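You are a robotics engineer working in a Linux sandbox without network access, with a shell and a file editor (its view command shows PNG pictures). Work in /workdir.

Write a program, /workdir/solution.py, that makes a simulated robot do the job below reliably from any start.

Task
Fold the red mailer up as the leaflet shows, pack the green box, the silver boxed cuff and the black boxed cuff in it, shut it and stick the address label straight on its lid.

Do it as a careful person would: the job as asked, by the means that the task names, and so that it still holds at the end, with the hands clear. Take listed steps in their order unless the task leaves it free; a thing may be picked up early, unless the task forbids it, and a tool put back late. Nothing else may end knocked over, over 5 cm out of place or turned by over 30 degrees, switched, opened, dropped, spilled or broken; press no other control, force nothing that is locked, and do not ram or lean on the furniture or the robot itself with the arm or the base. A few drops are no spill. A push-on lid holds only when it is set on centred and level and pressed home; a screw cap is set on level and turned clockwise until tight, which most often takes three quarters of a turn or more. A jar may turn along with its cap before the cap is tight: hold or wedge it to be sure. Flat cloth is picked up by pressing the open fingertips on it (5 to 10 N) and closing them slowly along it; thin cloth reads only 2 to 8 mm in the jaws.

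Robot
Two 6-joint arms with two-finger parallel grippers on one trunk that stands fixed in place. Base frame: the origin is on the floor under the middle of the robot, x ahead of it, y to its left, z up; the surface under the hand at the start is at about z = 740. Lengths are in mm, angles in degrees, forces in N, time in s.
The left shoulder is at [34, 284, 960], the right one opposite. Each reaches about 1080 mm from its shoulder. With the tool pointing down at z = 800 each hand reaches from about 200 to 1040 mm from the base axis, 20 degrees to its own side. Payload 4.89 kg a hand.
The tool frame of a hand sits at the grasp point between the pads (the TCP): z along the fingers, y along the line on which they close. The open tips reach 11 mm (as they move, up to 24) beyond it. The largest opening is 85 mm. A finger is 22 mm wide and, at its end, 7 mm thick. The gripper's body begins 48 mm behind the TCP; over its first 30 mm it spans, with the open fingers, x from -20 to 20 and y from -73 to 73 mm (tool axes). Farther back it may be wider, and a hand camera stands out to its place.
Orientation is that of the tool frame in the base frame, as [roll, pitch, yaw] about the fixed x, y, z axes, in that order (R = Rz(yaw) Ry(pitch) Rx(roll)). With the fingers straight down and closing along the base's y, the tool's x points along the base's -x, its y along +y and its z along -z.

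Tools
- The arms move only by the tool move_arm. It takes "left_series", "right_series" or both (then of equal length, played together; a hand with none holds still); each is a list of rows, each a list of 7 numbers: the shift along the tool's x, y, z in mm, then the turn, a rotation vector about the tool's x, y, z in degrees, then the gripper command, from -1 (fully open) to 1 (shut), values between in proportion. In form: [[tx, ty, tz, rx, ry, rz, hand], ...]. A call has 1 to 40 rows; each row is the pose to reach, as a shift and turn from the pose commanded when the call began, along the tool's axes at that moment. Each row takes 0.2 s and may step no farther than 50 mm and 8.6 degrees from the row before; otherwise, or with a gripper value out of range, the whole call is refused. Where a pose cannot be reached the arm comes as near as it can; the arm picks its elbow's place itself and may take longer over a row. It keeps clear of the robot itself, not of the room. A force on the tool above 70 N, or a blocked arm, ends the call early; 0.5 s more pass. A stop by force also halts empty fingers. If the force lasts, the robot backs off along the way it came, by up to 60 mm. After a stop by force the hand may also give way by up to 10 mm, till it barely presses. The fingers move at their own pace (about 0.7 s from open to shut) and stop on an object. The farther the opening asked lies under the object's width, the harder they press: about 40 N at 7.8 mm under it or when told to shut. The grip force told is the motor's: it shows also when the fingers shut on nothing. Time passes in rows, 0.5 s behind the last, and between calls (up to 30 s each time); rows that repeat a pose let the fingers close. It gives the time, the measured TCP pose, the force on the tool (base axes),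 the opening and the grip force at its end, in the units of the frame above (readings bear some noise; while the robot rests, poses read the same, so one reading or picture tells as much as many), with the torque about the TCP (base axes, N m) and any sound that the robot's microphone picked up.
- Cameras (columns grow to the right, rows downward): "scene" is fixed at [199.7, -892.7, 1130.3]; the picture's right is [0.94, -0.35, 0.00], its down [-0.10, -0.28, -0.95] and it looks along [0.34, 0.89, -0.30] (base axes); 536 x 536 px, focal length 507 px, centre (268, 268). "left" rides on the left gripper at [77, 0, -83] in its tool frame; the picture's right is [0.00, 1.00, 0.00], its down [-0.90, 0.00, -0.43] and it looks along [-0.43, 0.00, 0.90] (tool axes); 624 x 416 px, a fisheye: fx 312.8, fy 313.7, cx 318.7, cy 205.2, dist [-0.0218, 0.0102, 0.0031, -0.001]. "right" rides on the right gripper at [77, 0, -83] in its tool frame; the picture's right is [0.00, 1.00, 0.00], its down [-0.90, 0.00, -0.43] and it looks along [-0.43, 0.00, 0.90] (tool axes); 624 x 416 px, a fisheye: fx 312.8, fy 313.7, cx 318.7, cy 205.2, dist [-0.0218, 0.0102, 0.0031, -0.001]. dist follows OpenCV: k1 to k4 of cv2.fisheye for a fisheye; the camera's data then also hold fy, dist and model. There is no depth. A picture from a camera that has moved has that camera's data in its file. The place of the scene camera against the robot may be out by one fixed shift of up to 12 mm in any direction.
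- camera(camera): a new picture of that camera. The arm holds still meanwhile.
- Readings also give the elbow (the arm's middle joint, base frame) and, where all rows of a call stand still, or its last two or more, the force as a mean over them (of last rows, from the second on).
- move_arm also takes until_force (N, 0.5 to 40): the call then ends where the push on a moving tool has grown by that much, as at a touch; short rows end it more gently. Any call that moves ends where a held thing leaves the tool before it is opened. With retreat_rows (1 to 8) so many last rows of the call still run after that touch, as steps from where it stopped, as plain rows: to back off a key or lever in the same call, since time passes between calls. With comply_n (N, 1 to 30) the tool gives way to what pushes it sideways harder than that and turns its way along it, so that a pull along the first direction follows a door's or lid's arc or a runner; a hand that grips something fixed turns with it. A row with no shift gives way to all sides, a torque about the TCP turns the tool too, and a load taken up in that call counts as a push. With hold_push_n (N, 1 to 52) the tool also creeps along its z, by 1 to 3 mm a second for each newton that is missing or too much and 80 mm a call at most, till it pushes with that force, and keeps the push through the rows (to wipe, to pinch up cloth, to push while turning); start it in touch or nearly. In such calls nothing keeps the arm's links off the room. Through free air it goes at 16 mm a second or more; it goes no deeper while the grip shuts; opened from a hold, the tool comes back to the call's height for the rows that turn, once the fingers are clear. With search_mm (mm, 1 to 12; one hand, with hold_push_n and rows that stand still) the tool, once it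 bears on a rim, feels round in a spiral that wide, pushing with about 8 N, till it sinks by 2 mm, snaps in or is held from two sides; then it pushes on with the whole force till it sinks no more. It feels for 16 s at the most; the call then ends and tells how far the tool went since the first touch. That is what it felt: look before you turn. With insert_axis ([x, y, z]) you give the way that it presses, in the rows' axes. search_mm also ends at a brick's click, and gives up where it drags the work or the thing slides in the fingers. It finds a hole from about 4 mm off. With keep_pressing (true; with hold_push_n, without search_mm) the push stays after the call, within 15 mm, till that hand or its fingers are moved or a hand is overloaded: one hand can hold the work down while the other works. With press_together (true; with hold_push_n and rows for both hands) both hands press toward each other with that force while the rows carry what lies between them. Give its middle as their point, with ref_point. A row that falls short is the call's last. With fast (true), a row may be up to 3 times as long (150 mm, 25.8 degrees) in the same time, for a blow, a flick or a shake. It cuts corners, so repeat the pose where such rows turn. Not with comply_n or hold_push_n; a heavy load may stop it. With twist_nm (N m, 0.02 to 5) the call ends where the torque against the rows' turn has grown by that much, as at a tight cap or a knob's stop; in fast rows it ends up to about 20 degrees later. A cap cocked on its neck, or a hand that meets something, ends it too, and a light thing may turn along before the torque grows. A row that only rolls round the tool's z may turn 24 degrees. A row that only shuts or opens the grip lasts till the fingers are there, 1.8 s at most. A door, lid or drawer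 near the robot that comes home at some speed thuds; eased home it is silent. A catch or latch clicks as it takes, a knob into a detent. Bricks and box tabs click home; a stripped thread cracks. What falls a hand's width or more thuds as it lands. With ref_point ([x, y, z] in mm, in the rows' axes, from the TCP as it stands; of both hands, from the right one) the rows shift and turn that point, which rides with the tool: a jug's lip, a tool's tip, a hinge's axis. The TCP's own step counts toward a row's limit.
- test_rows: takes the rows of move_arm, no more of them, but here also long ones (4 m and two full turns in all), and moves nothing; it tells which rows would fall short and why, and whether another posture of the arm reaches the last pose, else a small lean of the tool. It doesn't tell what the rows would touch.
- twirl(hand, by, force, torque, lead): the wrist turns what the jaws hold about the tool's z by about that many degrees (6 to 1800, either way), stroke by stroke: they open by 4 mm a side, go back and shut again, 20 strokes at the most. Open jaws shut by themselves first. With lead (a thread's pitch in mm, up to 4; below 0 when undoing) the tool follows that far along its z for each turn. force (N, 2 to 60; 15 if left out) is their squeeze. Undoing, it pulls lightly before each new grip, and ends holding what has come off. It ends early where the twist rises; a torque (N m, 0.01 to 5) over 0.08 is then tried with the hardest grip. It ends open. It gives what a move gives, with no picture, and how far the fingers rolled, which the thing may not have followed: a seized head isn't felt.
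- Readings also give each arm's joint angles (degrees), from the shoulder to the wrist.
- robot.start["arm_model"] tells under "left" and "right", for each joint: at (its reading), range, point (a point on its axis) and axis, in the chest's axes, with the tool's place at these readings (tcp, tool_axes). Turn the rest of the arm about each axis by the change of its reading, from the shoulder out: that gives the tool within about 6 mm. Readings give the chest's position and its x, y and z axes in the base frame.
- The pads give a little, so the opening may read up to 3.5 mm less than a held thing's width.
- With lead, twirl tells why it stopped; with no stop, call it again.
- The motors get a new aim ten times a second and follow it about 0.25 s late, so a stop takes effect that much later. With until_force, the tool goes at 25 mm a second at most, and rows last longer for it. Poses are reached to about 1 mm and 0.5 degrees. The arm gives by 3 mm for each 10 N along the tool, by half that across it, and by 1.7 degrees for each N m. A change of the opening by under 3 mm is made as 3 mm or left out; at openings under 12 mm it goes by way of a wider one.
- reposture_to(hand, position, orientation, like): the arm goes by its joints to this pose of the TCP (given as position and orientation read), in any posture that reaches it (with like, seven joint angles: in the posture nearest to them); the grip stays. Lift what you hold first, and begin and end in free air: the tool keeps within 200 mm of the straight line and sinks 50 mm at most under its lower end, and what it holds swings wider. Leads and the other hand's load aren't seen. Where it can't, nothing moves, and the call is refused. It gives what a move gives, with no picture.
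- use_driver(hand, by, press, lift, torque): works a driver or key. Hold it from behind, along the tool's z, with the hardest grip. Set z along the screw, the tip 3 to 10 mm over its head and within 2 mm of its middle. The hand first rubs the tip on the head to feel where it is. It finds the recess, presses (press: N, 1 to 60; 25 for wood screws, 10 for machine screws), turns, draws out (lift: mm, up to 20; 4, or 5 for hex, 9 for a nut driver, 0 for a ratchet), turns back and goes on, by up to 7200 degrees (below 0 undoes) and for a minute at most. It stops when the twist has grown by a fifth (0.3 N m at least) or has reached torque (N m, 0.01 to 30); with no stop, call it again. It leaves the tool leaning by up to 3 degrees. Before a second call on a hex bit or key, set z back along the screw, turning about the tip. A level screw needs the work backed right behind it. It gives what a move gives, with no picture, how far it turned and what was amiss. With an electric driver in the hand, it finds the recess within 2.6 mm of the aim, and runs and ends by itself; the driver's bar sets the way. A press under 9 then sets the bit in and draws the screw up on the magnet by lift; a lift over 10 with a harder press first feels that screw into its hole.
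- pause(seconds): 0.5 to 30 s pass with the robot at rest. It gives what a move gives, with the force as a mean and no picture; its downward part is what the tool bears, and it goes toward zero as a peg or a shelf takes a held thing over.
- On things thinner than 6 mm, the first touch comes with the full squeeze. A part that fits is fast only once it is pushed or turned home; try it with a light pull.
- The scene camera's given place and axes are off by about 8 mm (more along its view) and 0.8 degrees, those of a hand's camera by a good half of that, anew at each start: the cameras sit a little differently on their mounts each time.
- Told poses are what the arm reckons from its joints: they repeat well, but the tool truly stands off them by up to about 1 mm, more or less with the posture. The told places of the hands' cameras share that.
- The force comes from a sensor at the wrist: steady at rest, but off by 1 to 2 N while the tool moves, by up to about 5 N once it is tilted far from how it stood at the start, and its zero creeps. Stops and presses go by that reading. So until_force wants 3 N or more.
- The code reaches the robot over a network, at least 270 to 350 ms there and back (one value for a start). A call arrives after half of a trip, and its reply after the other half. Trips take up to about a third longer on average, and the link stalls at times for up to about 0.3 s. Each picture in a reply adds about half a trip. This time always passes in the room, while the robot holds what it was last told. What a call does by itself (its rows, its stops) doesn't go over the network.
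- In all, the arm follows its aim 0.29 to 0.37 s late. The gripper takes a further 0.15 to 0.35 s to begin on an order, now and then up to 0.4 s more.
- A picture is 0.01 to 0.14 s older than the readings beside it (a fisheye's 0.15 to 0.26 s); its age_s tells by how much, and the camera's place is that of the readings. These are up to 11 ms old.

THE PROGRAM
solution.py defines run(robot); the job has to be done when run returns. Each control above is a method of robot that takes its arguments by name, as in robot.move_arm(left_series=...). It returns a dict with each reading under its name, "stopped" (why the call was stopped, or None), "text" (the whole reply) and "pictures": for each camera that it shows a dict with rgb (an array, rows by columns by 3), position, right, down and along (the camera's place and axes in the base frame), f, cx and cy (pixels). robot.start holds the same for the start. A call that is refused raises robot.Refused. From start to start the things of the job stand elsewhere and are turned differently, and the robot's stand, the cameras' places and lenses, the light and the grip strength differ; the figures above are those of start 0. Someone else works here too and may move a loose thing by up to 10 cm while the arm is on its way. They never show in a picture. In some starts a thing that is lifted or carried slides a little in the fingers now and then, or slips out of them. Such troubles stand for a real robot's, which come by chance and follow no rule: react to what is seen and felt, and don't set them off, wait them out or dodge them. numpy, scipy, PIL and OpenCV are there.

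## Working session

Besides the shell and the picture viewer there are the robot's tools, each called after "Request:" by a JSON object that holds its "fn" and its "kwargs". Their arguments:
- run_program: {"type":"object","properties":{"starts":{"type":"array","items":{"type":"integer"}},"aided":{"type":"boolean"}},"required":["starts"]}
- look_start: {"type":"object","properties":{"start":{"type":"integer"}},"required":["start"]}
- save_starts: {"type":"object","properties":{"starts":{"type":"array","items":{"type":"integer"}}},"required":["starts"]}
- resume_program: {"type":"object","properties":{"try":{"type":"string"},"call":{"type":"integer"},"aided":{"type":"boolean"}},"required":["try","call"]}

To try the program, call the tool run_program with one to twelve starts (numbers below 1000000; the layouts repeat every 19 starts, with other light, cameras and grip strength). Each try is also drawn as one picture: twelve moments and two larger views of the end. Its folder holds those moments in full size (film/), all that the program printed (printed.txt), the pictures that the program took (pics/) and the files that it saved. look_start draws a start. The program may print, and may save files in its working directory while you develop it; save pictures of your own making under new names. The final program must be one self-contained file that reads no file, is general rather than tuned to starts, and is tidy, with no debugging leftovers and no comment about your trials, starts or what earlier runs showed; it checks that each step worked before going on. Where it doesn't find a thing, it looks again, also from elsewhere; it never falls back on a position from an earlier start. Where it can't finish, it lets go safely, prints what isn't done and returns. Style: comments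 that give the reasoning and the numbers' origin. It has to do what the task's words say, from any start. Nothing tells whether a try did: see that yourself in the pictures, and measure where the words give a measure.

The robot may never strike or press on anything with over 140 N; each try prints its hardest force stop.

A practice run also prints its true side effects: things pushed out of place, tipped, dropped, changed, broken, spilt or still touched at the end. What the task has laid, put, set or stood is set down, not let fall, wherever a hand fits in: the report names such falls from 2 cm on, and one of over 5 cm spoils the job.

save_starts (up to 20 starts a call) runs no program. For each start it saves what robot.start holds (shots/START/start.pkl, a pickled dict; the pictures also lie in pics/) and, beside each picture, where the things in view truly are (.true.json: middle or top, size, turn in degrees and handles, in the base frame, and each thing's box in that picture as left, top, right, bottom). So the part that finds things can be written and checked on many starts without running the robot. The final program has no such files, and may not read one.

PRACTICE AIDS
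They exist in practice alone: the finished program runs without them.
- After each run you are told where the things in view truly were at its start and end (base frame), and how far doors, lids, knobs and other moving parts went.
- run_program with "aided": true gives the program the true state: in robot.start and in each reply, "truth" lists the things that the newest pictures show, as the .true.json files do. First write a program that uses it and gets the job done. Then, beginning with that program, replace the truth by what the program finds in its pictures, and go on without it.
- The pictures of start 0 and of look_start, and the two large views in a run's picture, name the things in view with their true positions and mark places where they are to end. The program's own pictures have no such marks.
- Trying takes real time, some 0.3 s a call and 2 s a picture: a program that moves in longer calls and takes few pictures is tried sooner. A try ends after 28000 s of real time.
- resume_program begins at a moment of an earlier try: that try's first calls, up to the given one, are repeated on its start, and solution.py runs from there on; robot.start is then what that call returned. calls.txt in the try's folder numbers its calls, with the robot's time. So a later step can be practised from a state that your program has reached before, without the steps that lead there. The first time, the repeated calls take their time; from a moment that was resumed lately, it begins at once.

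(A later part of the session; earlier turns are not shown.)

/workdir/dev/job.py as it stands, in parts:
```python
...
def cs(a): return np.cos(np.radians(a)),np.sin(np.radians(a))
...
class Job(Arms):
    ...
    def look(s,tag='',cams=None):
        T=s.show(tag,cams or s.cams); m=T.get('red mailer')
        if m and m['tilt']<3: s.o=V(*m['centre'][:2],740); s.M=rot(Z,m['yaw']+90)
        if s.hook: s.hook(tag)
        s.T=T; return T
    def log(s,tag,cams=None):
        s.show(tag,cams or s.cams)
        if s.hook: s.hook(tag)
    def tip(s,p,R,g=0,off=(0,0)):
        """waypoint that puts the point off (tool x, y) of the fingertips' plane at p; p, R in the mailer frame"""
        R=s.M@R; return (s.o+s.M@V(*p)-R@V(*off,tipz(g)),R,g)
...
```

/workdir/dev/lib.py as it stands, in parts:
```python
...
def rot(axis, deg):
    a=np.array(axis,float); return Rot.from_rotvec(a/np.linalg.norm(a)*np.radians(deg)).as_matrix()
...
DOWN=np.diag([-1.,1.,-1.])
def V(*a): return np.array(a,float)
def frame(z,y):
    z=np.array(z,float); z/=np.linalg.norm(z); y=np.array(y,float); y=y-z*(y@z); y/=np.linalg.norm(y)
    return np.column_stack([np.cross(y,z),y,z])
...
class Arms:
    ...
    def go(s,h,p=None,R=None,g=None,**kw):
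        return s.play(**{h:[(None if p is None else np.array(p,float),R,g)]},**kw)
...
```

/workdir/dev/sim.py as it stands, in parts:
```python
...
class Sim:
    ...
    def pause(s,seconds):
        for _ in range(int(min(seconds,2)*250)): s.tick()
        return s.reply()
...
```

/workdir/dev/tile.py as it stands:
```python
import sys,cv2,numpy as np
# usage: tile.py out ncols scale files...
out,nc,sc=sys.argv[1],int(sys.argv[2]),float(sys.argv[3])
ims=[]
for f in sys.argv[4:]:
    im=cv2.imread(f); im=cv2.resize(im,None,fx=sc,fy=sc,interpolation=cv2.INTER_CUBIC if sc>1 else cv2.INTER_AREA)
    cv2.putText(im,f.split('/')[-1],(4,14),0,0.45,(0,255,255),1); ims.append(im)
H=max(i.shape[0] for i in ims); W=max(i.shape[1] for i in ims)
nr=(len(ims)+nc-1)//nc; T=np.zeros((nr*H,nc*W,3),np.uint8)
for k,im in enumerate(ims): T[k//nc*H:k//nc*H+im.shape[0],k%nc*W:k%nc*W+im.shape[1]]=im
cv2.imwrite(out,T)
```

Request:
{"fn": "run_program", "kwargs": {"starts": [0,6,2,8], "aided": true}}

```text
start 0: the program ran to its end; ended at 103 s after 58 calls; force stops 0; side effects: none; picture: runs/031_start0/film.png
truly, at the start (base frame, mm): red mailer middle [531.0, -30.0, 741.0], turned -89.0 degrees; green box middle [397.0, 284.0, 751.0], turned -23.0 degrees; red mailer inside top [535.0, -30.0, 743.0], turned -89.0 degrees; boxed cuff middle [547.0, -377.0, 774.0], turned 65.0 degrees; boxed cuff middle [730.0, -280.0, 774.0], turned -57.0 degrees; address label middle [614.0, 282.0, 815.0], turned -61.0 degrees; red mailer right inner wall middle [537.0, -268.0, 741.0], turned to 0.0 degrees (shut 90.0, open 0.0); label feeder middle [643.0, 298.0, 777.0], turned -61.0 degrees; red mailer right wall top middle [536.0, -226.0, 741.0], turned to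 0.0 degrees (shut 90.0, open 0.0); red mailer left back ear middle [632.0, 113.0, 741.0], turned to 0.0 degrees (shut 90.0, open 0.0); red mailer right outer wall middle [535.0, -183.0, 741.0], turned to -0.0 degrees (shut 90.0, open 0.0); red mailer left lid wing middle [738.0, 107.0, 741.0], turned to 0.0 degrees (shut 90.0, open 0.0); red mailer left wall top middle [526.0, 166.0, 741.0], turned to 0.0 degrees (shut 90.0, open 0.0); red mailer left inner wall middle [525.0, 208.0, 741.0], turned to 0.0 degrees (shut 90.0, open 0.0); red mailer right front ear middle [430.0, -173.0, 741.0], turned to -0.0 degrees (shut 90.0, open 0.0); red mailer left outer wall middle [527.0, 123.0, 741.0], turned to -0.0 degrees (shut 90.0, open 0.0)
truly, at the end (base frame, mm): red mailer middle [532.0, -29.0, 741.0], turned -87.0 degrees; green box middle [397.0, 284.0, 751.0], turned -23.0 degrees; red mailer inside top [536.0, -29.0, 743.0], turned -87.0 degrees; boxed cuff middle [691.0, -631.0, 774.0], turned 0.0 degrees; boxed cuff middle [541.0, -631.0, 774.0], turned 0.0 degrees; address label middle [614.0, 282.0, 815.0], turned -61.0 degrees; red mailer left outer wall middle [525.0, 124.0, 742.0], turned to 0.0 degrees (shut 90.0, open 0.0); red mailer left front ear middle [421.0, 107.0, 742.0], turned to 0.0 degrees (shut 90.0, open 0.0); red mailer left wall top middle [524.0, 167.0, 742.0], turned to -0.0 degrees (shut 90.0, open 0.0); red mailer right inner wall middle [543.0, -267.0, 742.0], turned to -0.0 degrees (shut 90.0, open 0.0); red mailer right wall top middle [541.0, -224.0, 742.0], turned to -0.0 degrees (shut 90.0, open 0.0); red mailer left inner wall middle [522.0, 209.0, 742.0], turned to -0.0 degrees (shut 90.0, open 0.0); red mailer front wall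 middle [427.0, -34.0, 742.0], turned to 0.0 degrees (shut 90.0, open 0.0); red mailer left back ear middle [631.0, 116.0, 742.0], turned to 0.0 degrees (shut 90.0, open 0.0); red mailer right outer wall middle [539.0, -182.0, 742.0], turned to 0.0 degrees (shut 90.0, open 0.0); red mailer right back ear middle [643.0, -164.0, 742.0], turned to 0.0 degrees (shut 90.0, open 0.0)
truly, parts that move: red mailer right inner wall turns from 90 (shut) to 0 (open) degrees: 0 at the start, 0 to 0 on the way, -0 at the end; red mailer right wall top turns from 90 (shut) to 0 (open) degrees: 0 at the start, 0 to 0 on the way, -0 at the end; red mailer left back ear turns from 90 (shut) to 0 (open) degrees: 0 at the start, 0 to 0 on the way, 0 at the end; red mailer right outer wall turns from 90 (shut) to 0 (open) degrees: -0 at the start, -0 to -0 on the way, 0 at the end; red mailer left lid wing turns from 90 (shut) to 0 (open) degrees: 0 at the start, 0 to 0 on the way, 0 at the end; red mailer left wall top turns from 90 (shut) to 0 (open) degrees: 0 at the start, 0 to 0 on the way, -0 at the end; red mailer left inner wall turns from 90 (shut) to 0 (open) degrees: 0 at the start, 0 to 0 on the way, -0 at the end; red mailer right front ear turns from 90 (shut) to 0 (open) degrees: -0 at the start, -0 to -0 on the way, 0 at the end
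start | ([531.0, -30.0, 741.0], -89.0, 0)  | F [0. 0. 0.] [0. 0. 0.]
   grip 58.1 19.4
   put [ 690.3 -630.4  784.7]
   grip 58.1 19.8
   put [ 540.2 -630.9  785.4]
   rub z0 -0.4 d 0 [ 225.9 -169.2   -0.1] [-0.5 -5.9  1.5]
rubbed | ([531.0, -30.0, 742.0], -88.0, 0) rlw=43 | F [-5.1  2.5 19. ] [-1.2 -6.7  3.3]
held | ([531.0, -30.0, 741.0], -88.0, 0) rlw=18 | F [-4.9  3.9 28.8] [2.2 0.4 1.8]
under | ([531.0, -30.0, 741.0], -88.0, 0) rlw=29 | F [-4.7  3.4 28.5] [ 1.6 -1.1  1.6]
lifted | ([531.0, -30.0, 741.0], -88.0, 0)  | F [-4.3  3.8 28.8] [2.5 0.7 2.6]
rest | ([531.0, -30.0, 741.0], -88.0, 0) rlw=24 | F [-4.3  4.4 29.1] [1.7 0.6 2.2]
in | ([532.0, -30.0, 741.0], -88.0, 0) rlw=27 | F [-3.7  2.6 28.3] [ 0.4 -2.9  5. ]
90 | ([532.0, -29.0, 741.0], -87.0, 0) bw=1 l=-1 rlw=49 | F [-4.9  4.3 30.3] [1.8 1.3 2.4]
150 | ([532.0, -29.0, 741.0], -87.0, 0) bw=1 l=-1 | F [-5.4  4.  31.3] [0.4 1.2 3. ]
166 | ([532.0, -29.0, 741.0], -87.0, 0) bw=1 | F [-4.9  4.  30.2] [-0.1  1.4  3.1]
rest | ([532.0, -29.0, 741.0], -87.0, 0) bw=1 rlw=49 | F [-5.3  4.8 30.7] [0.8 2.2 3. ]
back wall | ([532.0, -29.0, 741.0], -87.0, 0)  | F [-0.1 -0.5  0.1] [0.2 0.4 0.2]

start 6: the program ran to its end; ended at 104 s after 58 calls; force stops 0; side effects: none; picture: runs/031_start6/film.png
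truly, at the start (base frame, mm): red mailer middle [340.0, 24.0, 741.0], turned -101.0 degrees; green box middle [358.0, 446.0, 751.0], turned -142.0 degrees; red mailer inside top [344.0, 23.0, 743.0], turned -101.0 degrees; boxed cuff middle [720.0, -99.0, 774.0], turned -102.0 degrees; boxed cuff middle [538.0, -266.0, 774.0], turned -115.0 degrees; address label middle [562.0, 357.0, 815.0], turned -81.0 degrees; label feeder middle [594.0, 362.0, 777.0], turned -81.0 degrees; red mailer right lid wing middle [523.0, -145.0, 741.0], turned to 0.0 degrees (shut 90.0, open 0.0); red mailer right back ear middle [417.0, -133.0, 741.0], turned to 0.0 degrees (shut 90.0, open 0.0); red mailer lid middle [547.0, -15.0, 741.0], turned to -0.0 degrees (shut 90.0, open 0.0); red mailer tuck flap middle [646.0, -34.0, 741.0], turned to -0.0 degrees (shut 90.0, open 0.0); red mailer back wall middle [445.0, 4.0, 741.0], turned to -0.0 degrees (shut 90.0, open 0.0); red mailer right outer wall middle [312.0, -126.0, 741.0], turned to -0.0 degrees (shut 90.0, open 0.0); red mailer right wall top middle [304.0, -168.0, 741.0], turned to 0.0 degrees (shut 90.0, open 0.0); red mailer right inner wall middle [296.0, -210.0, 741.0], turned to 0.0 degrees (shut 90.0, open 0.0); red mailer left inner wall middle [385.0, 258.0, 741.0], turned to 0.0 degrees (shut 90.0, open 0.0)
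truly, at the end (base frame, mm): red mailer middle [342.0, 25.0, 742.0], turned -100.0 degrees; green box middle [358.0, 446.0, 751.0], turned -142.0 degrees; red mailer inside top [346.0, 24.0, 743.0], turned -100.0 degrees; boxed cuff middle [539.0, -629.0, 774.0], turned -180.0 degrees; boxed cuff middle [691.0, -630.0, 774.0], turned 180.0 degrees; address label middle [562.0, 357.0, 815.0], turned -81.0 degrees; red mailer left front ear middle [263.0, 181.0, 742.0], turned to 0.0 degrees (shut 90.0, open 0.0); red mailer left outer wall middle [368.0, 175.0, 742.0], turned to 0.0 degrees (shut 90.0, open 0.0); red mailer left wall top middle [376.0, 218.0, 742.0], turned to -0.0 degrees (shut 90.0, open 0.0); red mailer right inner wall middle [300.0, -210.0, 742.0], turned to -0.0 degrees (shut 90.0, open 0.0); red mailer left inner wall middle [383.0, 259.0, 742.0], turned to -0.0 degrees (shut 90.0, open 0.0); red mailer right wall top middle [308.0, -168.0, 742.0], turned to -0.0 degrees (shut 90.0, open 0.0); red mailer front wall middle [237.0, 43.0, 742.0], turned to 1.1 degrees (shut 90.0, open 0.0); red mailer left back ear middle [469.0, 145.0, 742.0], turned to 0.0 degrees (shut 90.0, open 0.0); red mailer right outer wall middle [315.0, -126.0, 742.0], turned to 0.0 degrees (shut 90.0, open 0.0); red mailer right back ear middle [421.0, -132.0, 742.0], turned to 0.0 degrees (shut 90.0, open 0.0)
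truly, parts that move: red mailer right lid wing turns from 90 (shut) to 0 (open) degrees: 0 at the start, 0 to 47.7 on the way, 47.7 at the end; red mailer right back ear turns from 90 (shut) to 0 (open) degrees: 0 at the start, 0 to 0 on the way, 0 at the end; red mailer lid turns from 90 (shut) to 0 (open) degrees: -0 at the start, -0 to 0.1 on the way, 0.1 at the end; red mailer tuck flap turns from 90 (shut) to 0 (open) degrees: -0 at the start, -0 to -0 on the way, 0 at the end; red mailer back wall turns from 90 (shut) to 0 (open) degrees: -0 at the start, -0 to 0.1 on the way, -0 at the end; red mailer right outer wall turns from 90 (shut) to 0 (open) degrees: -0 at the start, -0 to -0 on the way, 0 at the end; red mailer right wall top turns from 90 (shut) to 0 (open) degrees: 0 at the start, 0 to 0 on the way, -0 at the end; red mailer right inner wall turns from 90 (shut) to 0 (open) degrees: 0 at the start, 0 to 0 on the way, -0 at the end
start | ([340.0, 24.0, 741.0], -101.0, 0)  | F [0. 0. 0.] [0. 0. 0.]
   grip 58.0 19.1
   put [ 690.4 -630.3  785. ]
   grip 58.0 19.0
   put [ 539.9 -628.8  788.5]
   rub z0 0.7 d 0 [ 225.8 -170.1    0.4] [-2.6 -6.6 -0.4]
rubbed | ([341.0, 24.0, 742.0], -101.0, 0) rlw=43 | F [-4.1  3.2 20.9] [-1.6 -7.3  3.9]
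held | ([341.0, 24.0, 741.0], -101.0, 0) rlw=18 | F [-3.1  3.9 28.6] [-0.2 -1.7  0.2]
under | ([341.0, 24.0, 741.0], -101.0, 0) rlw=29 | F [-3.   3.7 28.4] [ 0.2 -2.7 -0.8]
lifted | ([341.0, 24.0, 741.0], -101.0, 0) fw=1 | F [-3.2  3.5 30.9] [ 0.9 -1.4 -0.6]
rest | ([341.0, 24.0, 741.0], -101.0, 0) fw=1 rlw=24 | F [-3.1  4.1 30.9] [ 0.3 -1.1  0.1]
in | ([341.0, 24.0, 741.0], -101.0, 0) fw=1 rlw=24 | F [-3.3  3.9 31.4] [ 0.  -1.3  1. ]
90 | ([342.0, 25.0, 742.0], -100.0, 0) fw=1 rlw=48 | F [-2.6  4.1 28.6] [ 0.5 -1.9  0.6]
150 | ([342.0, 25.0, 742.0], -100.0, 0) fw=1 | F [-2.6  3.9 28.6] [-0.2 -1.   0.5]
166 | ([342.0, 25.0, 742.0], -100.0, 0) fw=1 | F [-2.5  3.8 28.7] [-0.2 -0.4  0.9]
rest | ([342.0, 25.0, 742.0], -100.0, 0) fw=1 rlw=48 | F [-2.6  4.8 29.1] [ 0.3 -1.6  0.6]
back wall | ([342.0, 25.0, 742.0], -100.0, 0) fw=1 | F [-1.  -0.8 -0.6] [ 0.7 -0.5 -0.5]

start 2: the program ran to its end; ended at 102 s after 58 calls; force stops 0; side effects: none; picture: runs/031_start2/film.png
truly, at the start (base frame, mm): red mailer middle [436.0, -102.0, 741.0], turned -70.0 degrees; green box middle [417.0, 234.0, 751.0], turned 124.0 degrees; red mailer inside top [440.0, -100.0, 743.0], turned -70.0 degrees; boxed cuff middle [640.0, -328.0, 774.0], turned 163.0 degrees; boxed cuff middle [443.0, -432.0, 774.0], turned 160.0 degrees; address label middle [572.0, 269.0, 815.0], turned -91.0 degrees; label feeder middle [605.0, 269.0, 777.0], turned -91.0 degrees; red mailer left lid wing middle [589.0, 95.0, 741.0], turned to 0.0 degrees (shut 90.0, open 0.0); red mailer left back ear middle [486.0, 66.0, 741.0], turned to 0.0 degrees (shut 90.0, open 0.0); red mailer right inner wall middle [518.0, -325.0, 741.0], turned to 0.0 degrees (shut 90.0, open 0.0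); red mailer left wall top middle [369.0, 82.0, 741.0], turned to 0.0 degrees (shut 90.0, open 0.0); red mailer left inner wall middle [354.0, 122.0, 741.0], turned to 0.0 degrees (shut 90.0, open 0.0); red mailer left outer wall middle [384.0, 42.0, 741.0], turned to -0.0 degrees (shut 90.0, open 0.0); red mailer right wall top middle [504.0, -286.0, 741.0], turned to 0.0 degrees (shut 90.0, open 0.0); red mailer right back ear middle [583.0, -197.0, 741.0], turned to 0.0 degrees (shut 90.0, open 0.0); red mailer lid middle [634.0, -29.0, 741.0], turned to -0.0 degrees (shut 90.0, open 0.0)
truly, at the end (base frame, mm): red mailer middle [436.0, -101.0, 742.0], turned -69.0 degrees; green box middle [417.0, 234.0, 751.0], turned 124.0 degrees; red mailer inside top [440.0, -100.0, 743.0], turned -69.0 degrees; boxed cuff middle [540.0, -631.0, 774.0], turned 180.0 degrees; boxed cuff middle [691.0, -630.0, 774.0], turned -180.0 degrees; address label middle [572.0, 269.0, 815.0], turned -91.0 degrees; red mailer left front ear middle [289.0, -7.0, 742.0], turned to 0.0 degrees (shut 90.0, open 0.0); red mailer left outer wall middle [382.0, 42.0, 742.0], turned to 0.0 degrees (shut 90.0, open 0.0); red mailer left wall top middle [367.0, 82.0, 742.0], turned to -0.0 degrees (shut 90.0, open 0.0); red mailer right inner wall middle [520.0, -324.0, 742.0], turned to -0.0 degrees (shut 90.0, open 0.0); red mailer right wall top middle [505.0, -285.0, 742.0], turned to -0.0 degrees (shut 90.0, open 0.0); red mailer left inner wall middle [352.0, 122.0, 742.0], turned to -0.0 degrees (shut 90.0, open 0.0); red mailer front wall middle [337.0, -139.0, 742.0], turned to 1.0 degrees (shut 90.0, open 0.0); red mailer right outer wall middle [490.0, -244.0, 742.0], turned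 to 0.0 degrees (shut 90.0, open 0.0); red mailer left back ear middle [485.0, 67.0, 742.0], turned to 0.0 degrees (shut 90.0, open 0.0); red mailer right back ear middle [584.0, -196.0, 742.0], turned to 0.0 degrees (shut 90.0, open 0.0)
truly, parts that move: red mailer left lid wing turns from 90 (shut) to 0 (open) degrees: 0 at the start, 0 to 0 on the way, 0 at the end; red mailer left back ear turns from 90 (shut) to 0 (open) degrees: 0 at the start, 0 to 0 on the way, 0 at the end; red mailer right inner wall turns from 90 (shut) to 0 (open) degrees: 0 at the start, 0 to 0 on the way, -0 at the end; red mailer left wall top turns from 90 (shut) to 0 (open) degrees: 0 at the start, 0 to 0 on the way, -0 at the end; red mailer left inner wall turns from 90 (shut) to 0 (open) degrees: 0 at the start, 0 to 0 on the way, -0 at the end; red mailer left outer wall turns from 90 (shut) to 0 (open) degrees: -0 at the start, -0 to 0.1 on the way, 0 at the end; red mailer right wall top turns from 90 (shut) to 0 (open) degrees: 0 at the start, 0 to 0 on the way, -0 at the end; red mailer right back ear turns from 90 (shut) to 0 (open) degrees: 0 at the start, 0 to 0 on the way, 0 at the end
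start | ([436.0, -102.0, 741.0], -70.0, 0)  | F [0. 0. 0.] [0. 0. 0.]
   grip 58.0 17.8
   put [ 689.8 -629.8  785.3]
   grip 58.0 17.9
   put [ 539.3 -630.5  784.9]
   rub z0 0.6 d 0 [ 227.1 -170.2    0.5] [ 0.7 -6.2  0.4]
rubbed | ([436.0, -102.0, 742.0], -70.0, 0) rlw=43 | F [-4.2  1.4 19.1] [ 1.5 -6.8  3.4]
held | ([436.0, -102.0, 741.0], -70.0, 0) rlw=18 | F [-2.6  6.6 31.7] [ 0.  -0.3 -1.2]
under | ([436.0, -102.0, 741.0], -70.0, 0) rlw=30 | F [-2.4  5.7 29. ] [ 0.8 -2.  -1. ]
lifted | ([436.0, -102.0, 741.0], -70.0, 0) bw=1 fw=1 | F [-2.2  5.9 29.5] [ 0.1 -0.3 -1.5]
rest | ([436.0, -102.0, 741.0], -70.0, 0) fw=1 rlw=25 | F [-2.6  6.6 30.2] [-0.1 -0.8 -1. ]
in | ([436.0, -102.0, 741.0], -70.0, 0) fw=1 rlw=28 | F [-1.9  4.7 29.1] [-0.1 -5.3  0.3]
90 | ([437.0, -101.0, 741.0], -69.0, 0) fw=1 rlw=53 | F [-0.8  5.7 29. ] [ 0.3 -1.5 -0.2]
150 | ([437.0, -101.0, 741.0], -69.0, 0) fw=1 | F [-1.8  4.6 28.8] [ 0.2 -1.4  0.5]
166 | ([437.0, -101.0, 741.0], -69.0, 0) fw=1 | F [-1.5  4.7 28.5] [ 0.1 -1.   0.6]
rest | ([437.0, -101.0, 741.0], -69.0, 0) fw=1 rlw=53 | F [-1.7  6.1 29.4] [ 0.3 -1.5 -0.4]
back wall | ([436.0, -101.0, 742.0], -69.0, 0) fw=1 | F [ 0.3 -0.4  0. ] [ 0.4  0.3 -0.2]

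start 8: the program crashed; ended at 72 s after 42 calls; force stops 1, the hardest at 85 N; side effects: po mailer is still touched; picture: runs/031_start8/film.png
truly, at the start (base frame, mm): red mailer middle [398.0, 69.0, 741.0], turned -110.0 degrees; green box middle [373.0, 382.0, 751.0], turned 106.0 degrees; red mailer inside top [401.0, 67.0, 743.0], turned -110.0 degrees; boxed cuff middle [654.0, -167.0, 774.0], turned -14.0 degrees; boxed cuff middle [561.0, -337.0, 774.0], turned 150.0 degrees; address label middle [583.0, 359.0, 815.0], turned -103.0 degrees; label feeder middle [616.0, 352.0, 777.0], turned -103.0 degrees; red mailer left inner wall middle [478.0, 293.0, 741.0], turned to 0.0 degrees (shut 90.0, open 0.0); red mailer right lid wing middle [551.0, -127.0, 741.0], turned to 0.0 degrees (shut 90.0, open 0.0); red mailer left wall top middle [464.0, 253.0, 741.0], turned to 0.0 degrees (shut 90.0, open 0.0); red mailer left back ear middle [544.0, 165.0, 741.0], turned to 0.0 degrees (shut 90.0, open 0.0); red mailer left outer wall middle [449.0, 213.0, 741.0], turned to -0.0 degrees (shut 90.0, open 0.0); red mailer tuck flap middle [690.0, -37.0, 741.0], turned to -0.0 degrees (shut 90.0, open 0.0); red mailer lid middle [596.0, -3.0, 741.0], turned to -0.0 degrees (shut 90.0, open 0.0); red mailer right back ear middle [448.0, -99.0, 741.0], turned to 0.0 degrees (shut 90.0, open 0.0); red mailer left lid wing middle [640.0, 121.0, 741.0], turned to 0.0 degrees (shut 90.0, open 0.0)
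truly, at the end (base frame, mm): red mailer middle [397.0, 70.0, 742.0], turned -110.0 degrees; green box middle [373.0, 382.0, 751.0], turned 106.0 degrees; red mailer inside top [401.0, 69.0, 743.0], turned -110.0 degrees; boxed cuff middle [542.0, -631.0, 774.0], turned 0.0 degrees; boxed cuff middle [690.0, -631.0, 774.0], turned 180.0 degrees; address label middle [583.0, 359.0, 815.0], turned -103.0 degrees; red mailer front wall middle [298.0, 106.0, 742.0], turned to 0.7 degrees (shut 90.0, open 0.0); red mailer right back ear middle [449.0, -97.0, 742.0], turned to -0.0 degrees (shut 90.0, open 0.0); red mailer right lid wing middle [553.0, -121.0, 758.0], turned to 32.2 degrees (shut 90.0, open 0.0); red mailer left front ear middle [346.0, 237.0, 742.0], turned to 0.0 degrees (shut 90.0, open 0.0); red mailer left outer wall middle [449.0, 214.0, 742.0], turned to 0.0 degrees (shut 90.0, open 0.0); red mailer back wall middle [497.0, 34.0, 742.0], turned to 0.7 degrees (shut 90.0, open 0.0); red mailer right front ear middle [252.0, -27.0, 742.0], turned to 0.0 degrees (shut 90.0, open 0.0); red mailer right outer wall middle [346.0, -74.0, 742.0], turned to 0.0 degrees (shut 90.0, open 0.0); red mailer left wall top middle [463.0, 255.0, 742.0], turned to -0.0 degrees (shut 90.0, open 0.0); red mailer lid middle [595.0, -1.0, 742.0], turned to -0.9 degrees (shut 90.0, open 0.0)
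truly, parts that move: red mailer left inner wall turns from 90 (shut) to 0 (open) degrees: 0 at the start, 0 to 0 on the way, 0 at the end; red mailer right lid wing turns from 90 (shut) to 0 (open) degrees: 0 at the start, 0 to 43 on the way, 32.2 at the end; red mailer left wall top turns from 90 (shut) to 0 (open) degrees: 0 at the start, 0 to 0 on the way, -0 at the end; red mailer left back ear turns from 90 (shut) to 0 (open) degrees: 0 at the start, 0 to 0 on the way, 0 at the end; red mailer left outer wall turns from 90 (shut) to 0 (open) degrees: -0 at the start, -0 to -0 on the way, 0 at the end; red mailer tuck flap turns from 90 (shut) to 0 (open) degrees: -0 at the start, -0 to -0 on the way, 0 at the end; red mailer lid turns from 90 (shut) to 0 (open) degrees: -0 at the start, -0.9 to -0 on the way, -0.9 at the end; red mailer right back ear turns from 90 (shut) to 0 (open) degrees: 0 at the start, 0 to 0 on the way, -0 at the end
start | ([398.0, 69.0, 741.0], -110.0, 0)  | F [0. 0. 0.] [0. 0. 0.]
   grip 57.9 19.3
   put [ 689.5 -630.3  784.8]
   grip 57.9 19.1
   put [ 540.6 -630.5  785.2]
   rub z0 -0.0 d 0 [ 226.4 -170.5    0.4] [-3.  -6.5  1.6]
rubbed | ([398.0, 69.0, 742.0], -110.0, 0) rlw=43 | F [-4.2  2.3 20.1] [-1.7 -7.9  4.6]
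held | ([398.0, 69.0, 741.0], -110.0, 0) rlw=18 | F [-4.4  1.3 28.5] [-0.6 -0.1 -0.4]
under | ([398.0, 69.0, 741.0], -110.0, 0) rlw=30 | F [-4.   1.2 27.8] [-0.6 -1.8 -1.2]
Traceback (most recent call last):
  File "solution.py", line 152, in run
    J.park(); J.back_wall()
              ~~~~~~~~~~~^^
  File "solution.py", line 117, in back_wall
    s.run('right',[under(*k) for k in path]); s.log('lifted')
    ~~~~~^^^^^^^^^^^^^^^^^^^^^^^^^^^^^^^^^^^
  File "solution.py", line 86, in run
    def run(s,h,ws,**kw): return s.play(**{h:ws},**kw)
                                 ~~~~~~^^^^^^^^^^^^^^^
  File "solution.py", line 47, in play
    if 'as much as was asked' not in s.last['stopped']: raise RuntimeError(s.last['stopped'])
                                                        ^^^^^^^^^^^^^^^^^^^^^^^^^^^^^^^^^^^^^
RuntimeError: stopped in row 11 (left hand): the force on the tool passed its limit at 85 N (the readings are from after the stop); the commanded pose is now the measured one
```

```bash
cd /workdir && ls runs/031_start6/pics | tr '\n' ' '; python3 dev/tile.py tmp/a.png 4 0.8 $(ls runs/031_start6/pics/*scene.png | tail -10 | head -7) $(ls runs/031_start8/film/* | tail -1); tail -5 runs/031_start8/calls.txt | cut -c1-300
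```

```text
000_left.json 000_left.png 000_right.json 000_right.png 000_scene.json 000_scene.png 001_scene.json 001_scene.png 002_left.json 002_left.png 003_right.json 003_right.png 004_scene.json 004_scene.png 005_right.json 005_right.png 042_scene.json 042_scene.png 049_scene.json 049_scene.png 051_scene.json 051_scene.png 053_scene.json 053_scene.png 055_scene.json 055_scene.png 057_scene.json 057_scene.png 059_scene.json 059_scene.png 061_scene.json 061_scene.png 063_scene.json 063_scene.png 065_scene.json 065_scene.png 069_scene.json 069_scene.png 38 66.5 s move_arm
39 66.9 s camera
40 68.3 s move_arm
41 68.6 s camera
42 71.6 s move_arm
```

View /workdir/tmp/a.png

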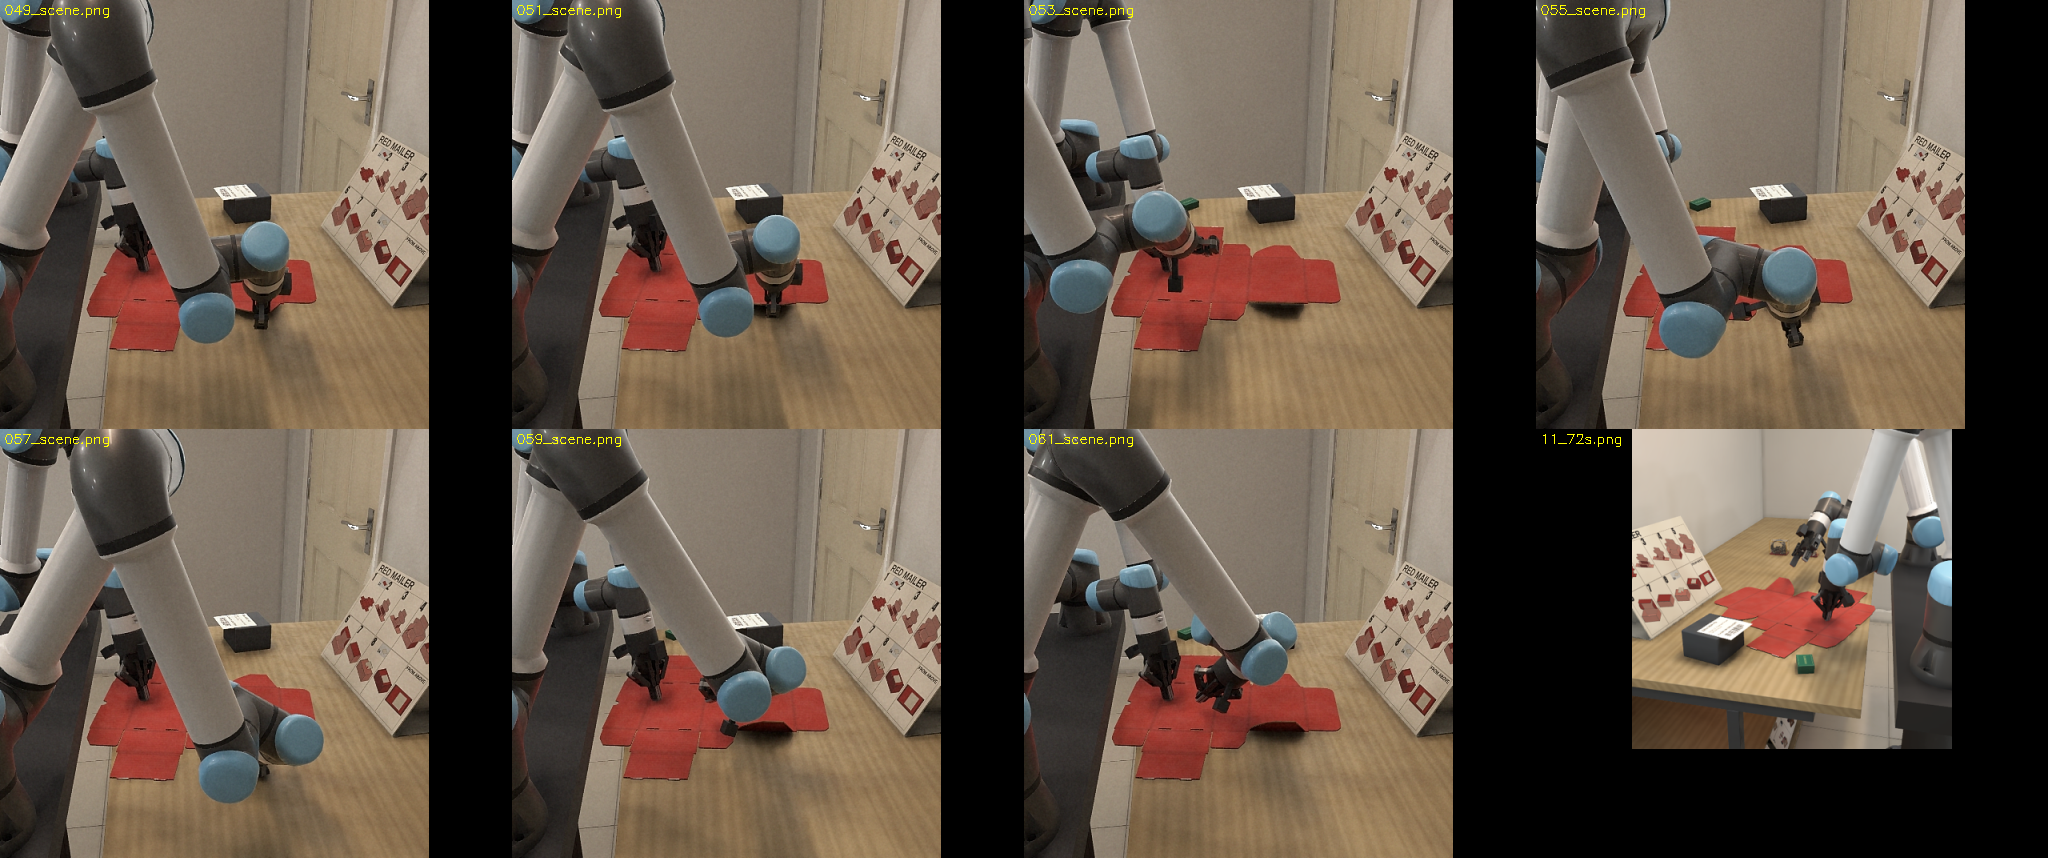

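```bash
cd /workdir && sed -n '34,42p' runs/031_start0/calls.txt; cat > tmp/e.py <<'E'
def run(robot,J=None):
    J=J or Job(robot); J.cams=('scene','right'); J.look('start'); s=J
    at=lambda d,z,t,g=78:s.tip(V(226,-168+d,z),rot(np.cross(Z,Y),-t)@DOWN,g,(0,-g/2))
    s.run('right',[at(26,14,42),at(38,24,35),at(52,32,20),at(62,34,5),at(64.5,34,0,40),at(64.5,34,0,4),at(66,34,0,0),(None,)]); s.log('grip')
    p0,R0=s.cmd['right']; H=s.o+s.M@V(66.5,0,1.5)
    F0=np.array(robot.pause(seconds=.6)['right_force'])
    for a in (2,5,10,20,30,45,30,20,10,5):
        Q=s.M@rot(Y,-a)@s.M.T
        s.go('right',H+Q@(p0-H),Q@R0); r=robot.pause(seconds=.6); s.last=r
        F=np.array(r['right_force']); T=np.array(r['right_ft_torque']); p=np.array(r['right_position'])
        m=(np.cross((p-H)/1000,F)+T)@s.M[:,1]
        print(a,'F',F,'T',T*1000,'M',round(m,3))
        if a in (10,45): s.log('',('scene',))
E
cat dev/lib.py dev/job.py tmp/e.py > solution.py; python3 dev/tile.py tmp/a.png 3 1.3 $(ls runs/031_start8/pics/*scene.png | tail -1) $(ls runs/031_start8/film/* | tail -2)
```

```text
34 62.5 s move_arm
35 63.7 s move_arm
36 66.5 s move_arm
37 67.8 s move_arm
38 70.1 s move_arm
39 70.4 s camera
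40 72.0 s move_arm
41 72.3 s camera
42 76.8 s move_arm
```

View /workdir/tmp/a.png

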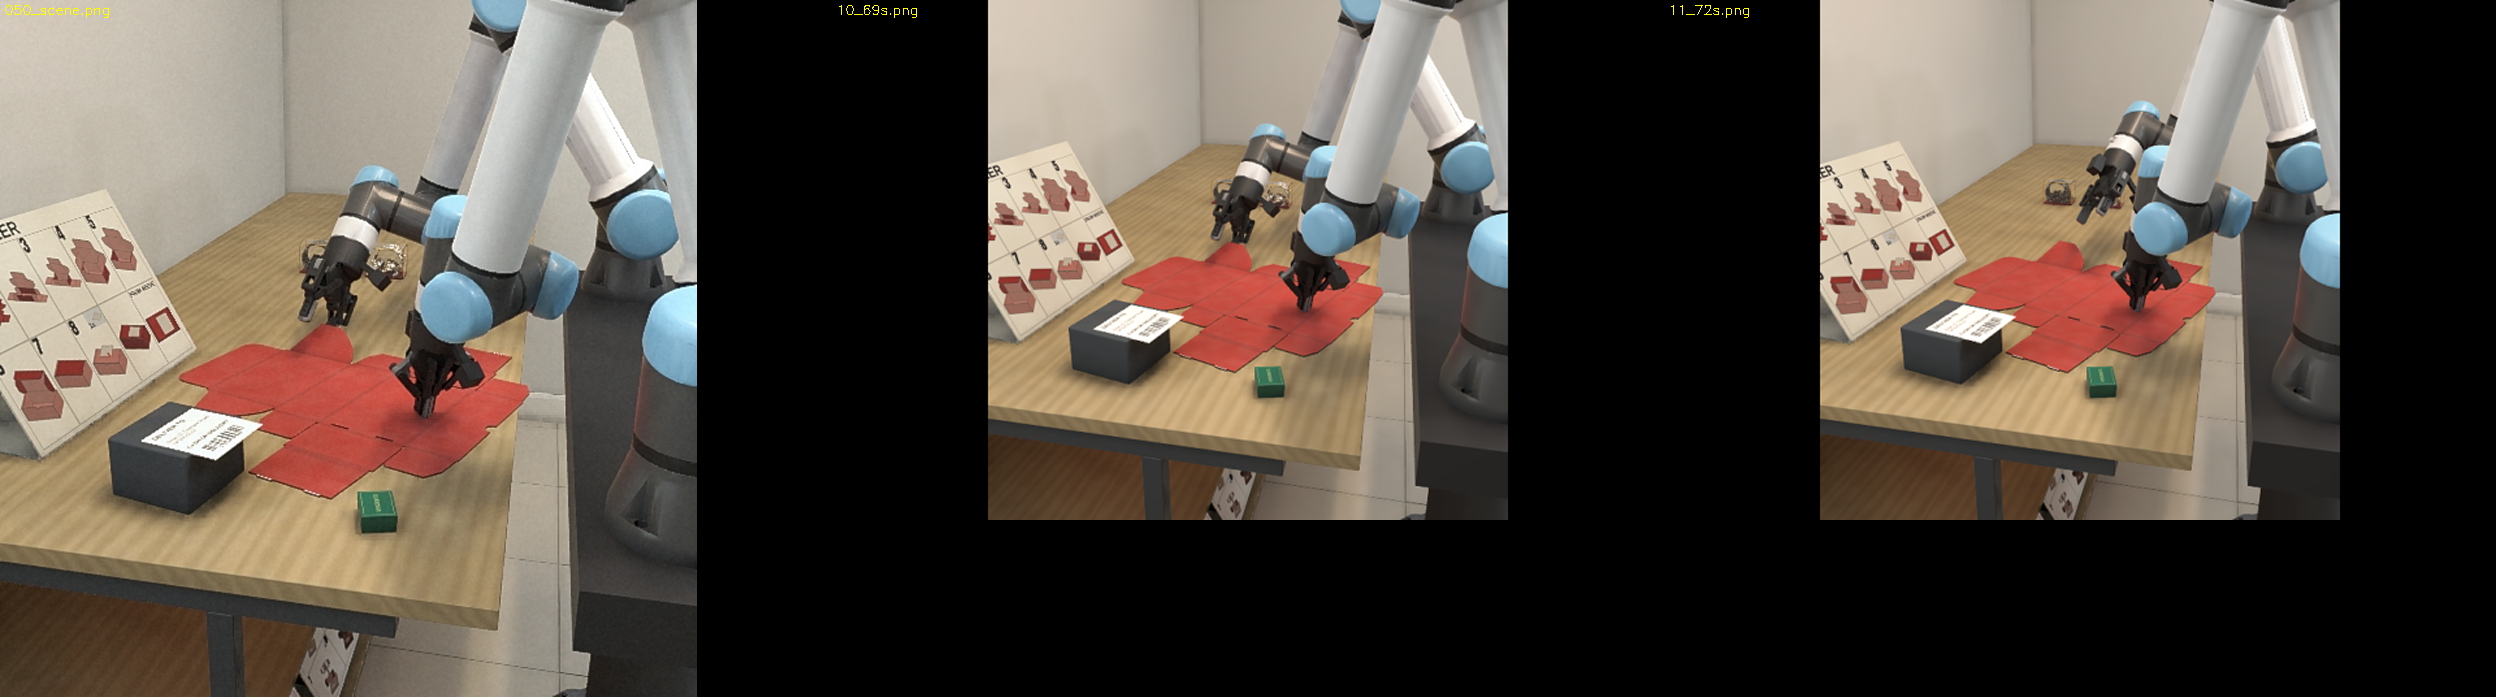

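Request:
{"fn": "resume_program", "kwargs": {"try": "031_start0", "call": 40, "aided": true}}

```text
start 0: the program ran to its end; ended at 108 s after 29 calls; force stops 0; side effects: po mailer is still touched; po mailer right dust is still touched; picture: runs/032_start0/film.png
truly, at the start (base frame, mm): red mailer middle [531.0, -30.0, 741.0], turned -89.0 degrees; green box middle [397.0, 284.0, 751.0], turned -23.0 degrees; red mailer inside top [535.0, -30.0, 743.0], turned -89.0 degrees; boxed cuff middle [547.0, -377.0, 774.0], turned 65.0 degrees; boxed cuff middle [730.0, -280.0, 774.0], turned -57.0 degrees; address label middle [614.0, 282.0, 815.0], turned -61.0 degrees; red mailer right inner wall middle [537.0, -268.0, 741.0], turned to 0.0 degrees (shut 90.0, open 0.0); label feeder middle [643.0, 298.0, 777.0], turned -61.0 degrees; red mailer right wall top middle [536.0, -226.0, 741.0], turned to 0.0 degrees (shut 90.0, open 0.0); red mailer left back ear middle [632.0, 113.0, 741.0], turned to 0.0 degrees (shut 90.0, open 0.0); red mailer right outer wall middle [535.0, -183.0, 741.0], turned to -0.0 degrees (shut 90.0, open 0.0); red mailer left lid wing middle [738.0, 107.0, 741.0], turned to 0.0 degrees (shut 90.0, open 0.0); red mailer left wall top middle [526.0, 166.0, 741.0], turned to 0.0 degrees (shut 90.0, open 0.0); red mailer left inner wall middle [525.0, 208.0, 741.0], turned to 0.0 degrees (shut 90.0, open 0.0); red mailer right front ear middle [430.0, -173.0, 741.0], turned to -0.0 degrees (shut 90.0, open 0.0); red mailer left outer wall middle [527.0, 123.0, 741.0], turned to -0.0 degrees (shut 90.0, open 0.0)
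truly, at the end (base frame, mm): red mailer middle [532.0, -30.0, 741.0], turned -88.0 degrees; green box middle [397.0, 284.0, 751.0], turned -23.0 degrees; red mailer inside top [536.0, -30.0, 743.0], turned -88.0 degrees; boxed cuff middle [691.0, -631.0, 774.0], turned 0.0 degrees; boxed cuff middle [541.0, -631.0, 774.0], turned 0.0 degrees; address label middle [614.0, 282.0, 815.0], turned -61.0 degrees; red mailer right lid wing middle [742.0, -126.0, 783.0], turned to 90.1 degrees (shut 90.0, open 0.0); red mailer front wall middle [426.0, -33.0, 742.0], turned to 1.2 degrees (shut 90.0, open 0.0); red mailer lid middle [742.0, -24.0, 753.0], turned to 1.8 degrees (shut 90.0, open 0.0); red mailer left front ear middle [423.0, 107.0, 742.0], turned to 0.0 degrees (shut 90.0, open 0.0); red mailer right back ear middle [641.0, -167.0, 744.0], turned to 0.0 degrees (shut 90.0, open 0.0); red mailer tuck flap middle [842.0, -20.0, 763.0], turned to -0.9 degrees (shut 90.0, open 0.0); red mailer left outer wall middle [527.0, 123.0, 742.0], turned to 0.3 degrees (shut 90.0, open 0.0); red mailer back wall middle [638.0, -27.0, 744.0], turned to 4.0 degrees (shut 90.0, open 0.0); red mailer right front ear middle [432.0, -174.0, 742.0], turned to 0.0 degrees (shut 90.0, open 0.0); red mailer right outer wall middle [537.0, -183.0, 742.0], turned to 0.3 degrees (shut 90.0, open 0.0)
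truly, parts that move: red mailer right inner wall turns from 90 (shut) to 0 (open) degrees: 0 at the start, 0 to 0 on the way, 0 at the end; red mailer right wall top turns from 90 (shut) to 0 (open) degrees: 0 at the start, 0 to 0 on the way, -0 at the end; red mailer left back ear turns from 90 (shut) to 0 (open) degrees: 0 at the start, 0 to 0 on the way, 0 at the end; red mailer right outer wall turns from 90 (shut) to 0 (open) degrees: -0 at the start, -0 to 0.4 on the way, 0.3 at the end; red mailer left lid wing turns from 90 (shut) to 0 (open) degrees: 0 at the start, 0 to 0 on the way, 0 at the end; red mailer left wall top turns from 90 (shut) to 0 (open) degrees: 0 at the start, 0 to 0 on the way, 0 at the end; red mailer left inner wall turns from 90 (shut) to 0 (open) degrees: 0 at the start, 0 to 0 on the way, 0 at the end; red mailer right front ear turns from 90 (shut) to 0 (open) degrees: -0 at the start, -0 to -0 on the way, 0 at the end
start | ([531.0, -30.0, 741.0], -88.0, 0) rlw=29 | F [-4.7  3.4 28.5] [ 1.6 -1.1  1.6]
grip | ([531.0, -30.0, 741.0], -88.0, 0) rlw=90 | F [-4.5  3.8 29.2] [ 0.2 -2.7  1. ]
2 F [ 3.2 -1.6 -1.8] T [  0. -10.   0.] M 0.468
5 F [ 2.5 -2.1 -1.3] T [  40. -100.   10.] M 0.269
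10 F [ 4.3 -1.1 -2.5] T [  60. -310.   40.] M 0.414
 | ([532.0, -30.0, 742.0], -88.0, 0) bw=8 l=2 rlw=90 tf=-1 | F [-5.2  4.3 31.1] [ 4.3 -1.1 -2.5]
20 F [ 6.  -2.5 -2.8] T [  70. -310.   20.] M 0.694
30 F [ 7.  -2.7 -1.6] T [  80. -370.   70.] M 0.697
45 F [ 5.  -2.  -2.8] T [  80. -230.  140.] M 0.726
 | ([532.0, -30.0, 742.0], -88.0, 0) bw=42 fw=1 l=3 rlw=90 tf=-1 | F [-5.3  4.1 31. ] [ 5.  -2.  -2.8]
30 F [ 2.6 -3.1 -0.5] T [ 40. -20.  90.] M 0.355
20 F [ 2.  -4.1 -0.5] T [  0. -50.  10.] M 0.216
10 F [ 3.1 -2.9  1.7] T [ 20. 160.  40.] M 0.162
 | ([532.0, -30.0, 741.0], -88.0, 0) bw=9 fw=1 l=1 rlw=90 tf=-1 | F [-4.6  3.8 30.8] [ 3.1 -2.9  1.7]
5 F [ 3.  -3.7  2.4] T [-120.   50.   40.] M -0.113
```

```bash
cd /workdir && cat > tmp/e.py <<'E'
def run(robot,J=None):
    J=J or Job(robot); s=J; J.look('start',('scene','right'))
    def under(a,r,y,t):
        c,sn=cs(a); z=V(0,cs(t)[1],-cs(t)[0]); R=frame(z,V(-sn,0,c))
        return s.tip((66.5+r*c,y,r*sn),R,78,(0,-39))
    s.gap['right']=78
    path=[(12,158,-136,45),(21,155,-133,46),(30,152,-130,48),(40,148,-128,49),(50,145,-126,50),(60,141,-125,51),(70,138,-124,52),(90,132,-122,52)]
    for k in path:
        try: s.run('right',[under(*k)])
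        except RuntimeError as e: print(e); break
        finally: r=s.last; print(k[0],*[V(*r[n]) for n in ('left_position','left_force','left_joint angles','right_joint angles','left_elbow','right_elbow')])
E
cat dev/lib.py dev/job.py tmp/e.py > solution.py
```

```text
(no output)
```

Request:
{"fn": "resume_program", "kwargs": {"try": "031_start8", "call": 41, "aided": true}}

```text
start 8: the program ran to its end; ended at 82 s after 10 calls; force stops 0; side effects: po mailer is still touched; picture: runs/033_start8/film.png
truly, at the start (base frame, mm): red mailer middle [398.0, 69.0, 741.0], turned -110.0 degrees; green box middle [373.0, 382.0, 751.0], turned 106.0 degrees; red mailer inside top [401.0, 67.0, 743.0], turned -110.0 degrees; boxed cuff middle [654.0, -167.0, 774.0], turned -14.0 degrees; boxed cuff middle [561.0, -337.0, 774.0], turned 150.0 degrees; address label middle [583.0, 359.0, 815.0], turned -103.0 degrees; label feeder middle [616.0, 352.0, 777.0], turned -103.0 degrees; red mailer left inner wall middle [478.0, 293.0, 741.0], turned to 0.0 degrees (shut 90.0, open 0.0); red mailer right lid wing middle [551.0, -127.0, 741.0], turned to 0.0 degrees (shut 90.0, open 0.0); red mailer left wall top middle [464.0, 253.0, 741.0], turned to 0.0 degrees (shut 90.0, open 0.0); red mailer left back ear middle [544.0, 165.0, 741.0], turned to 0.0 degrees (shut 90.0, open 0.0); red mailer left outer wall middle [449.0, 213.0, 741.0], turned to -0.0 degrees (shut 90.0, open 0.0); red mailer tuck flap middle [690.0, -37.0, 741.0], turned to -0.0 degrees (shut 90.0, open 0.0); red mailer lid middle [596.0, -3.0, 741.0], turned to -0.0 degrees (shut 90.0, open 0.0); red mailer right back ear middle [448.0, -99.0, 741.0], turned to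 0.0 degrees (shut 90.0, open 0.0); red mailer left lid wing middle [640.0, 121.0, 741.0], turned to 0.0 degrees (shut 90.0, open 0.0)
truly, at the end (base frame, mm): red mailer middle [398.0, 70.0, 741.0], turned -110.0 degrees; green box middle [373.0, 382.0, 751.0], turned 106.0 degrees; red mailer inside top [402.0, 68.0, 743.0], turned -110.0 degrees; boxed cuff middle [542.0, -631.0, 774.0], turned 0.0 degrees; boxed cuff middle [690.0, -631.0, 774.0], turned 180.0 degrees; address label middle [583.0, 359.0, 815.0], turned -103.0 degrees; red mailer front wall middle [298.0, 105.0, 742.0], turned to 1.0 degrees (shut 90.0, open 0.0); red mailer left front ear middle [346.0, 237.0, 742.0], turned to 0.0 degrees (shut 90.0, open 0.0); red mailer right outer wall middle [346.0, -75.0, 742.0], turned to 0.0 degrees (shut 90.0, open 0.0); red mailer left outer wall middle [449.0, 214.0, 742.0], turned to 0.0 degrees (shut 90.0, open 0.0); red mailer right wall top middle [332.0, -115.0, 742.0], turned to -0.0 degrees (shut 90.0, open 0.0); red mailer back wall middle [498.0, 34.0, 742.0], turned to 0.0 degrees (shut 90.0, open 0.0); red mailer right back ear middle [449.0, -98.0, 742.0], turned to -0.0 degrees (shut 90.0, open 0.0); red mailer right front ear middle [252.0, -27.0, 742.0], turned to 0.0 degrees (shut 90.0, open 0.0); red mailer right inner wall middle [318.0, -155.0, 742.0], turned to -0.0 degrees (shut 90.0, open 0.0); red mailer left wall top middle [464.0, 254.0, 742.0], turned to -0.0 degrees (shut 90.0, open 0.0)
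truly, parts that move: red mailer left inner wall turns from 90 (shut) to 0 (open) degrees: 0 at the start, 0 to 0 on the way, 0 at the end; red mailer right lid wing turns from 90 (shut) to 0 (open) degrees: 0 at the start, 0 to 70.8 on the way, 31.6 at the end; red mailer left wall top turns from 90 (shut) to 0 (open) degrees: 0 at the start, 0 to 0 on the way, -0 at the end; red mailer left back ear turns from 90 (shut) to 0 (open) degrees: 0 at the start, 0 to 0 on the way, -0 at the end; red mailer left outer wall turns from 90 (shut) to 0 (open) degrees: -0 at the start, -0 to 0.1 on the way, 0 at the end; red mailer tuck flap turns from 90 (shut) to 0 (open) degrees: -0 at the start, -0 to -0 on the way, 0 at the end; red mailer lid turns from 90 (shut) to 0 (open) degrees: -0 at the start, -0 to 9.1 on the way, 7.5 at the end; red mailer right back ear turns from 90 (shut) to 0 (open) degrees: 0 at the start, 0 to 0 on the way, -0 at the end
start | ([398.0, 69.0, 741.0], -110.0, 0) rlw=30 | F [-4.5  1.2 28.3] [-0.5 -1.2 -1.2]
12 [357.4 103.1 768.2] [-3.7  1.7 28.3] [ 24.8  20.4   0.  144.  176.9  83.2 -24.3] [  1.3  32.2   0.  130.2 182.6  48.8  12.1] [ 191.   352.1 1358.1] [ 285.9 -408.1 1320. ]
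21 [357.4 103.1 768.2] [-4.   2.  28.6] [ 24.8  20.3   0.  144.  176.9  83.2 -24.3] [  1.6  28.7   0.  132.6 182.4  48.    2.1] [ 191.   352.1 1358.1] [ 264. -407. 1333.]
30 [357.4 103.1 768.2] [-3.8  1.7 28.3] [ 24.8  20.3   0.  144.  176.9  83.2 -24.3] [  1.9  25.9   0.  135.3 183.9  46.4  -6.7] [ 191.1  352.1 1359. ] [ 244.9 -407.1 1342. ]
40 [357.4 103.1 768.2] [-3.6  2.  28.3] [ 24.8  20.4   0.  144.  176.9  83.2 -24.3] [  2.5  22.7   0.  138.5 185.3  45.7 -15.7] [ 191.  352. 1358.] [ 223.  -406.1 1352. ]
50 [357.8 103.1 768.7] [-0.5 -1.3  1. ] [ 24.8  20.2   0.  144.  176.6  83.1 -24.3] [  3.3  19.6   0.  141.5 186.6  45.1 -23.6] [ 190.   352.  1358.9] [ 201.9 -405.  1359.9]
60 [357.7 103.1 768.4] [ 0.3 -0.9  0.7] [ 24.7  20.2   0.  144.  176.6  83.1 -24.3] [  4.2  17.7   0.  144.8 189.5  44.8 -30.1] [ 190.   352.  1358.9] [ 188.  -404.1 1364.9]
70 [357.7 103.1 768.4] [-0.1 -0.5  0.9] [ 24.8  20.2   0.  144.  176.5  83.1 -24.3] [  5.3  17.2   0.  148.1 194.4  44.7 -36.4] [ 190.   352.  1358.9] [ 183.9 -401.8 1366. ]
90 [357.7 103.1 768.4] [-0.6 -0.8  2.3] [ 24.8  20.2   0.  144.  176.6  83.1 -24.3] [  8.7  18.4   0.  153.4 204.2  46.3 -47.9] [ 190.   352.  1358.9] [ 191.2 -393.  1362.9]
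```

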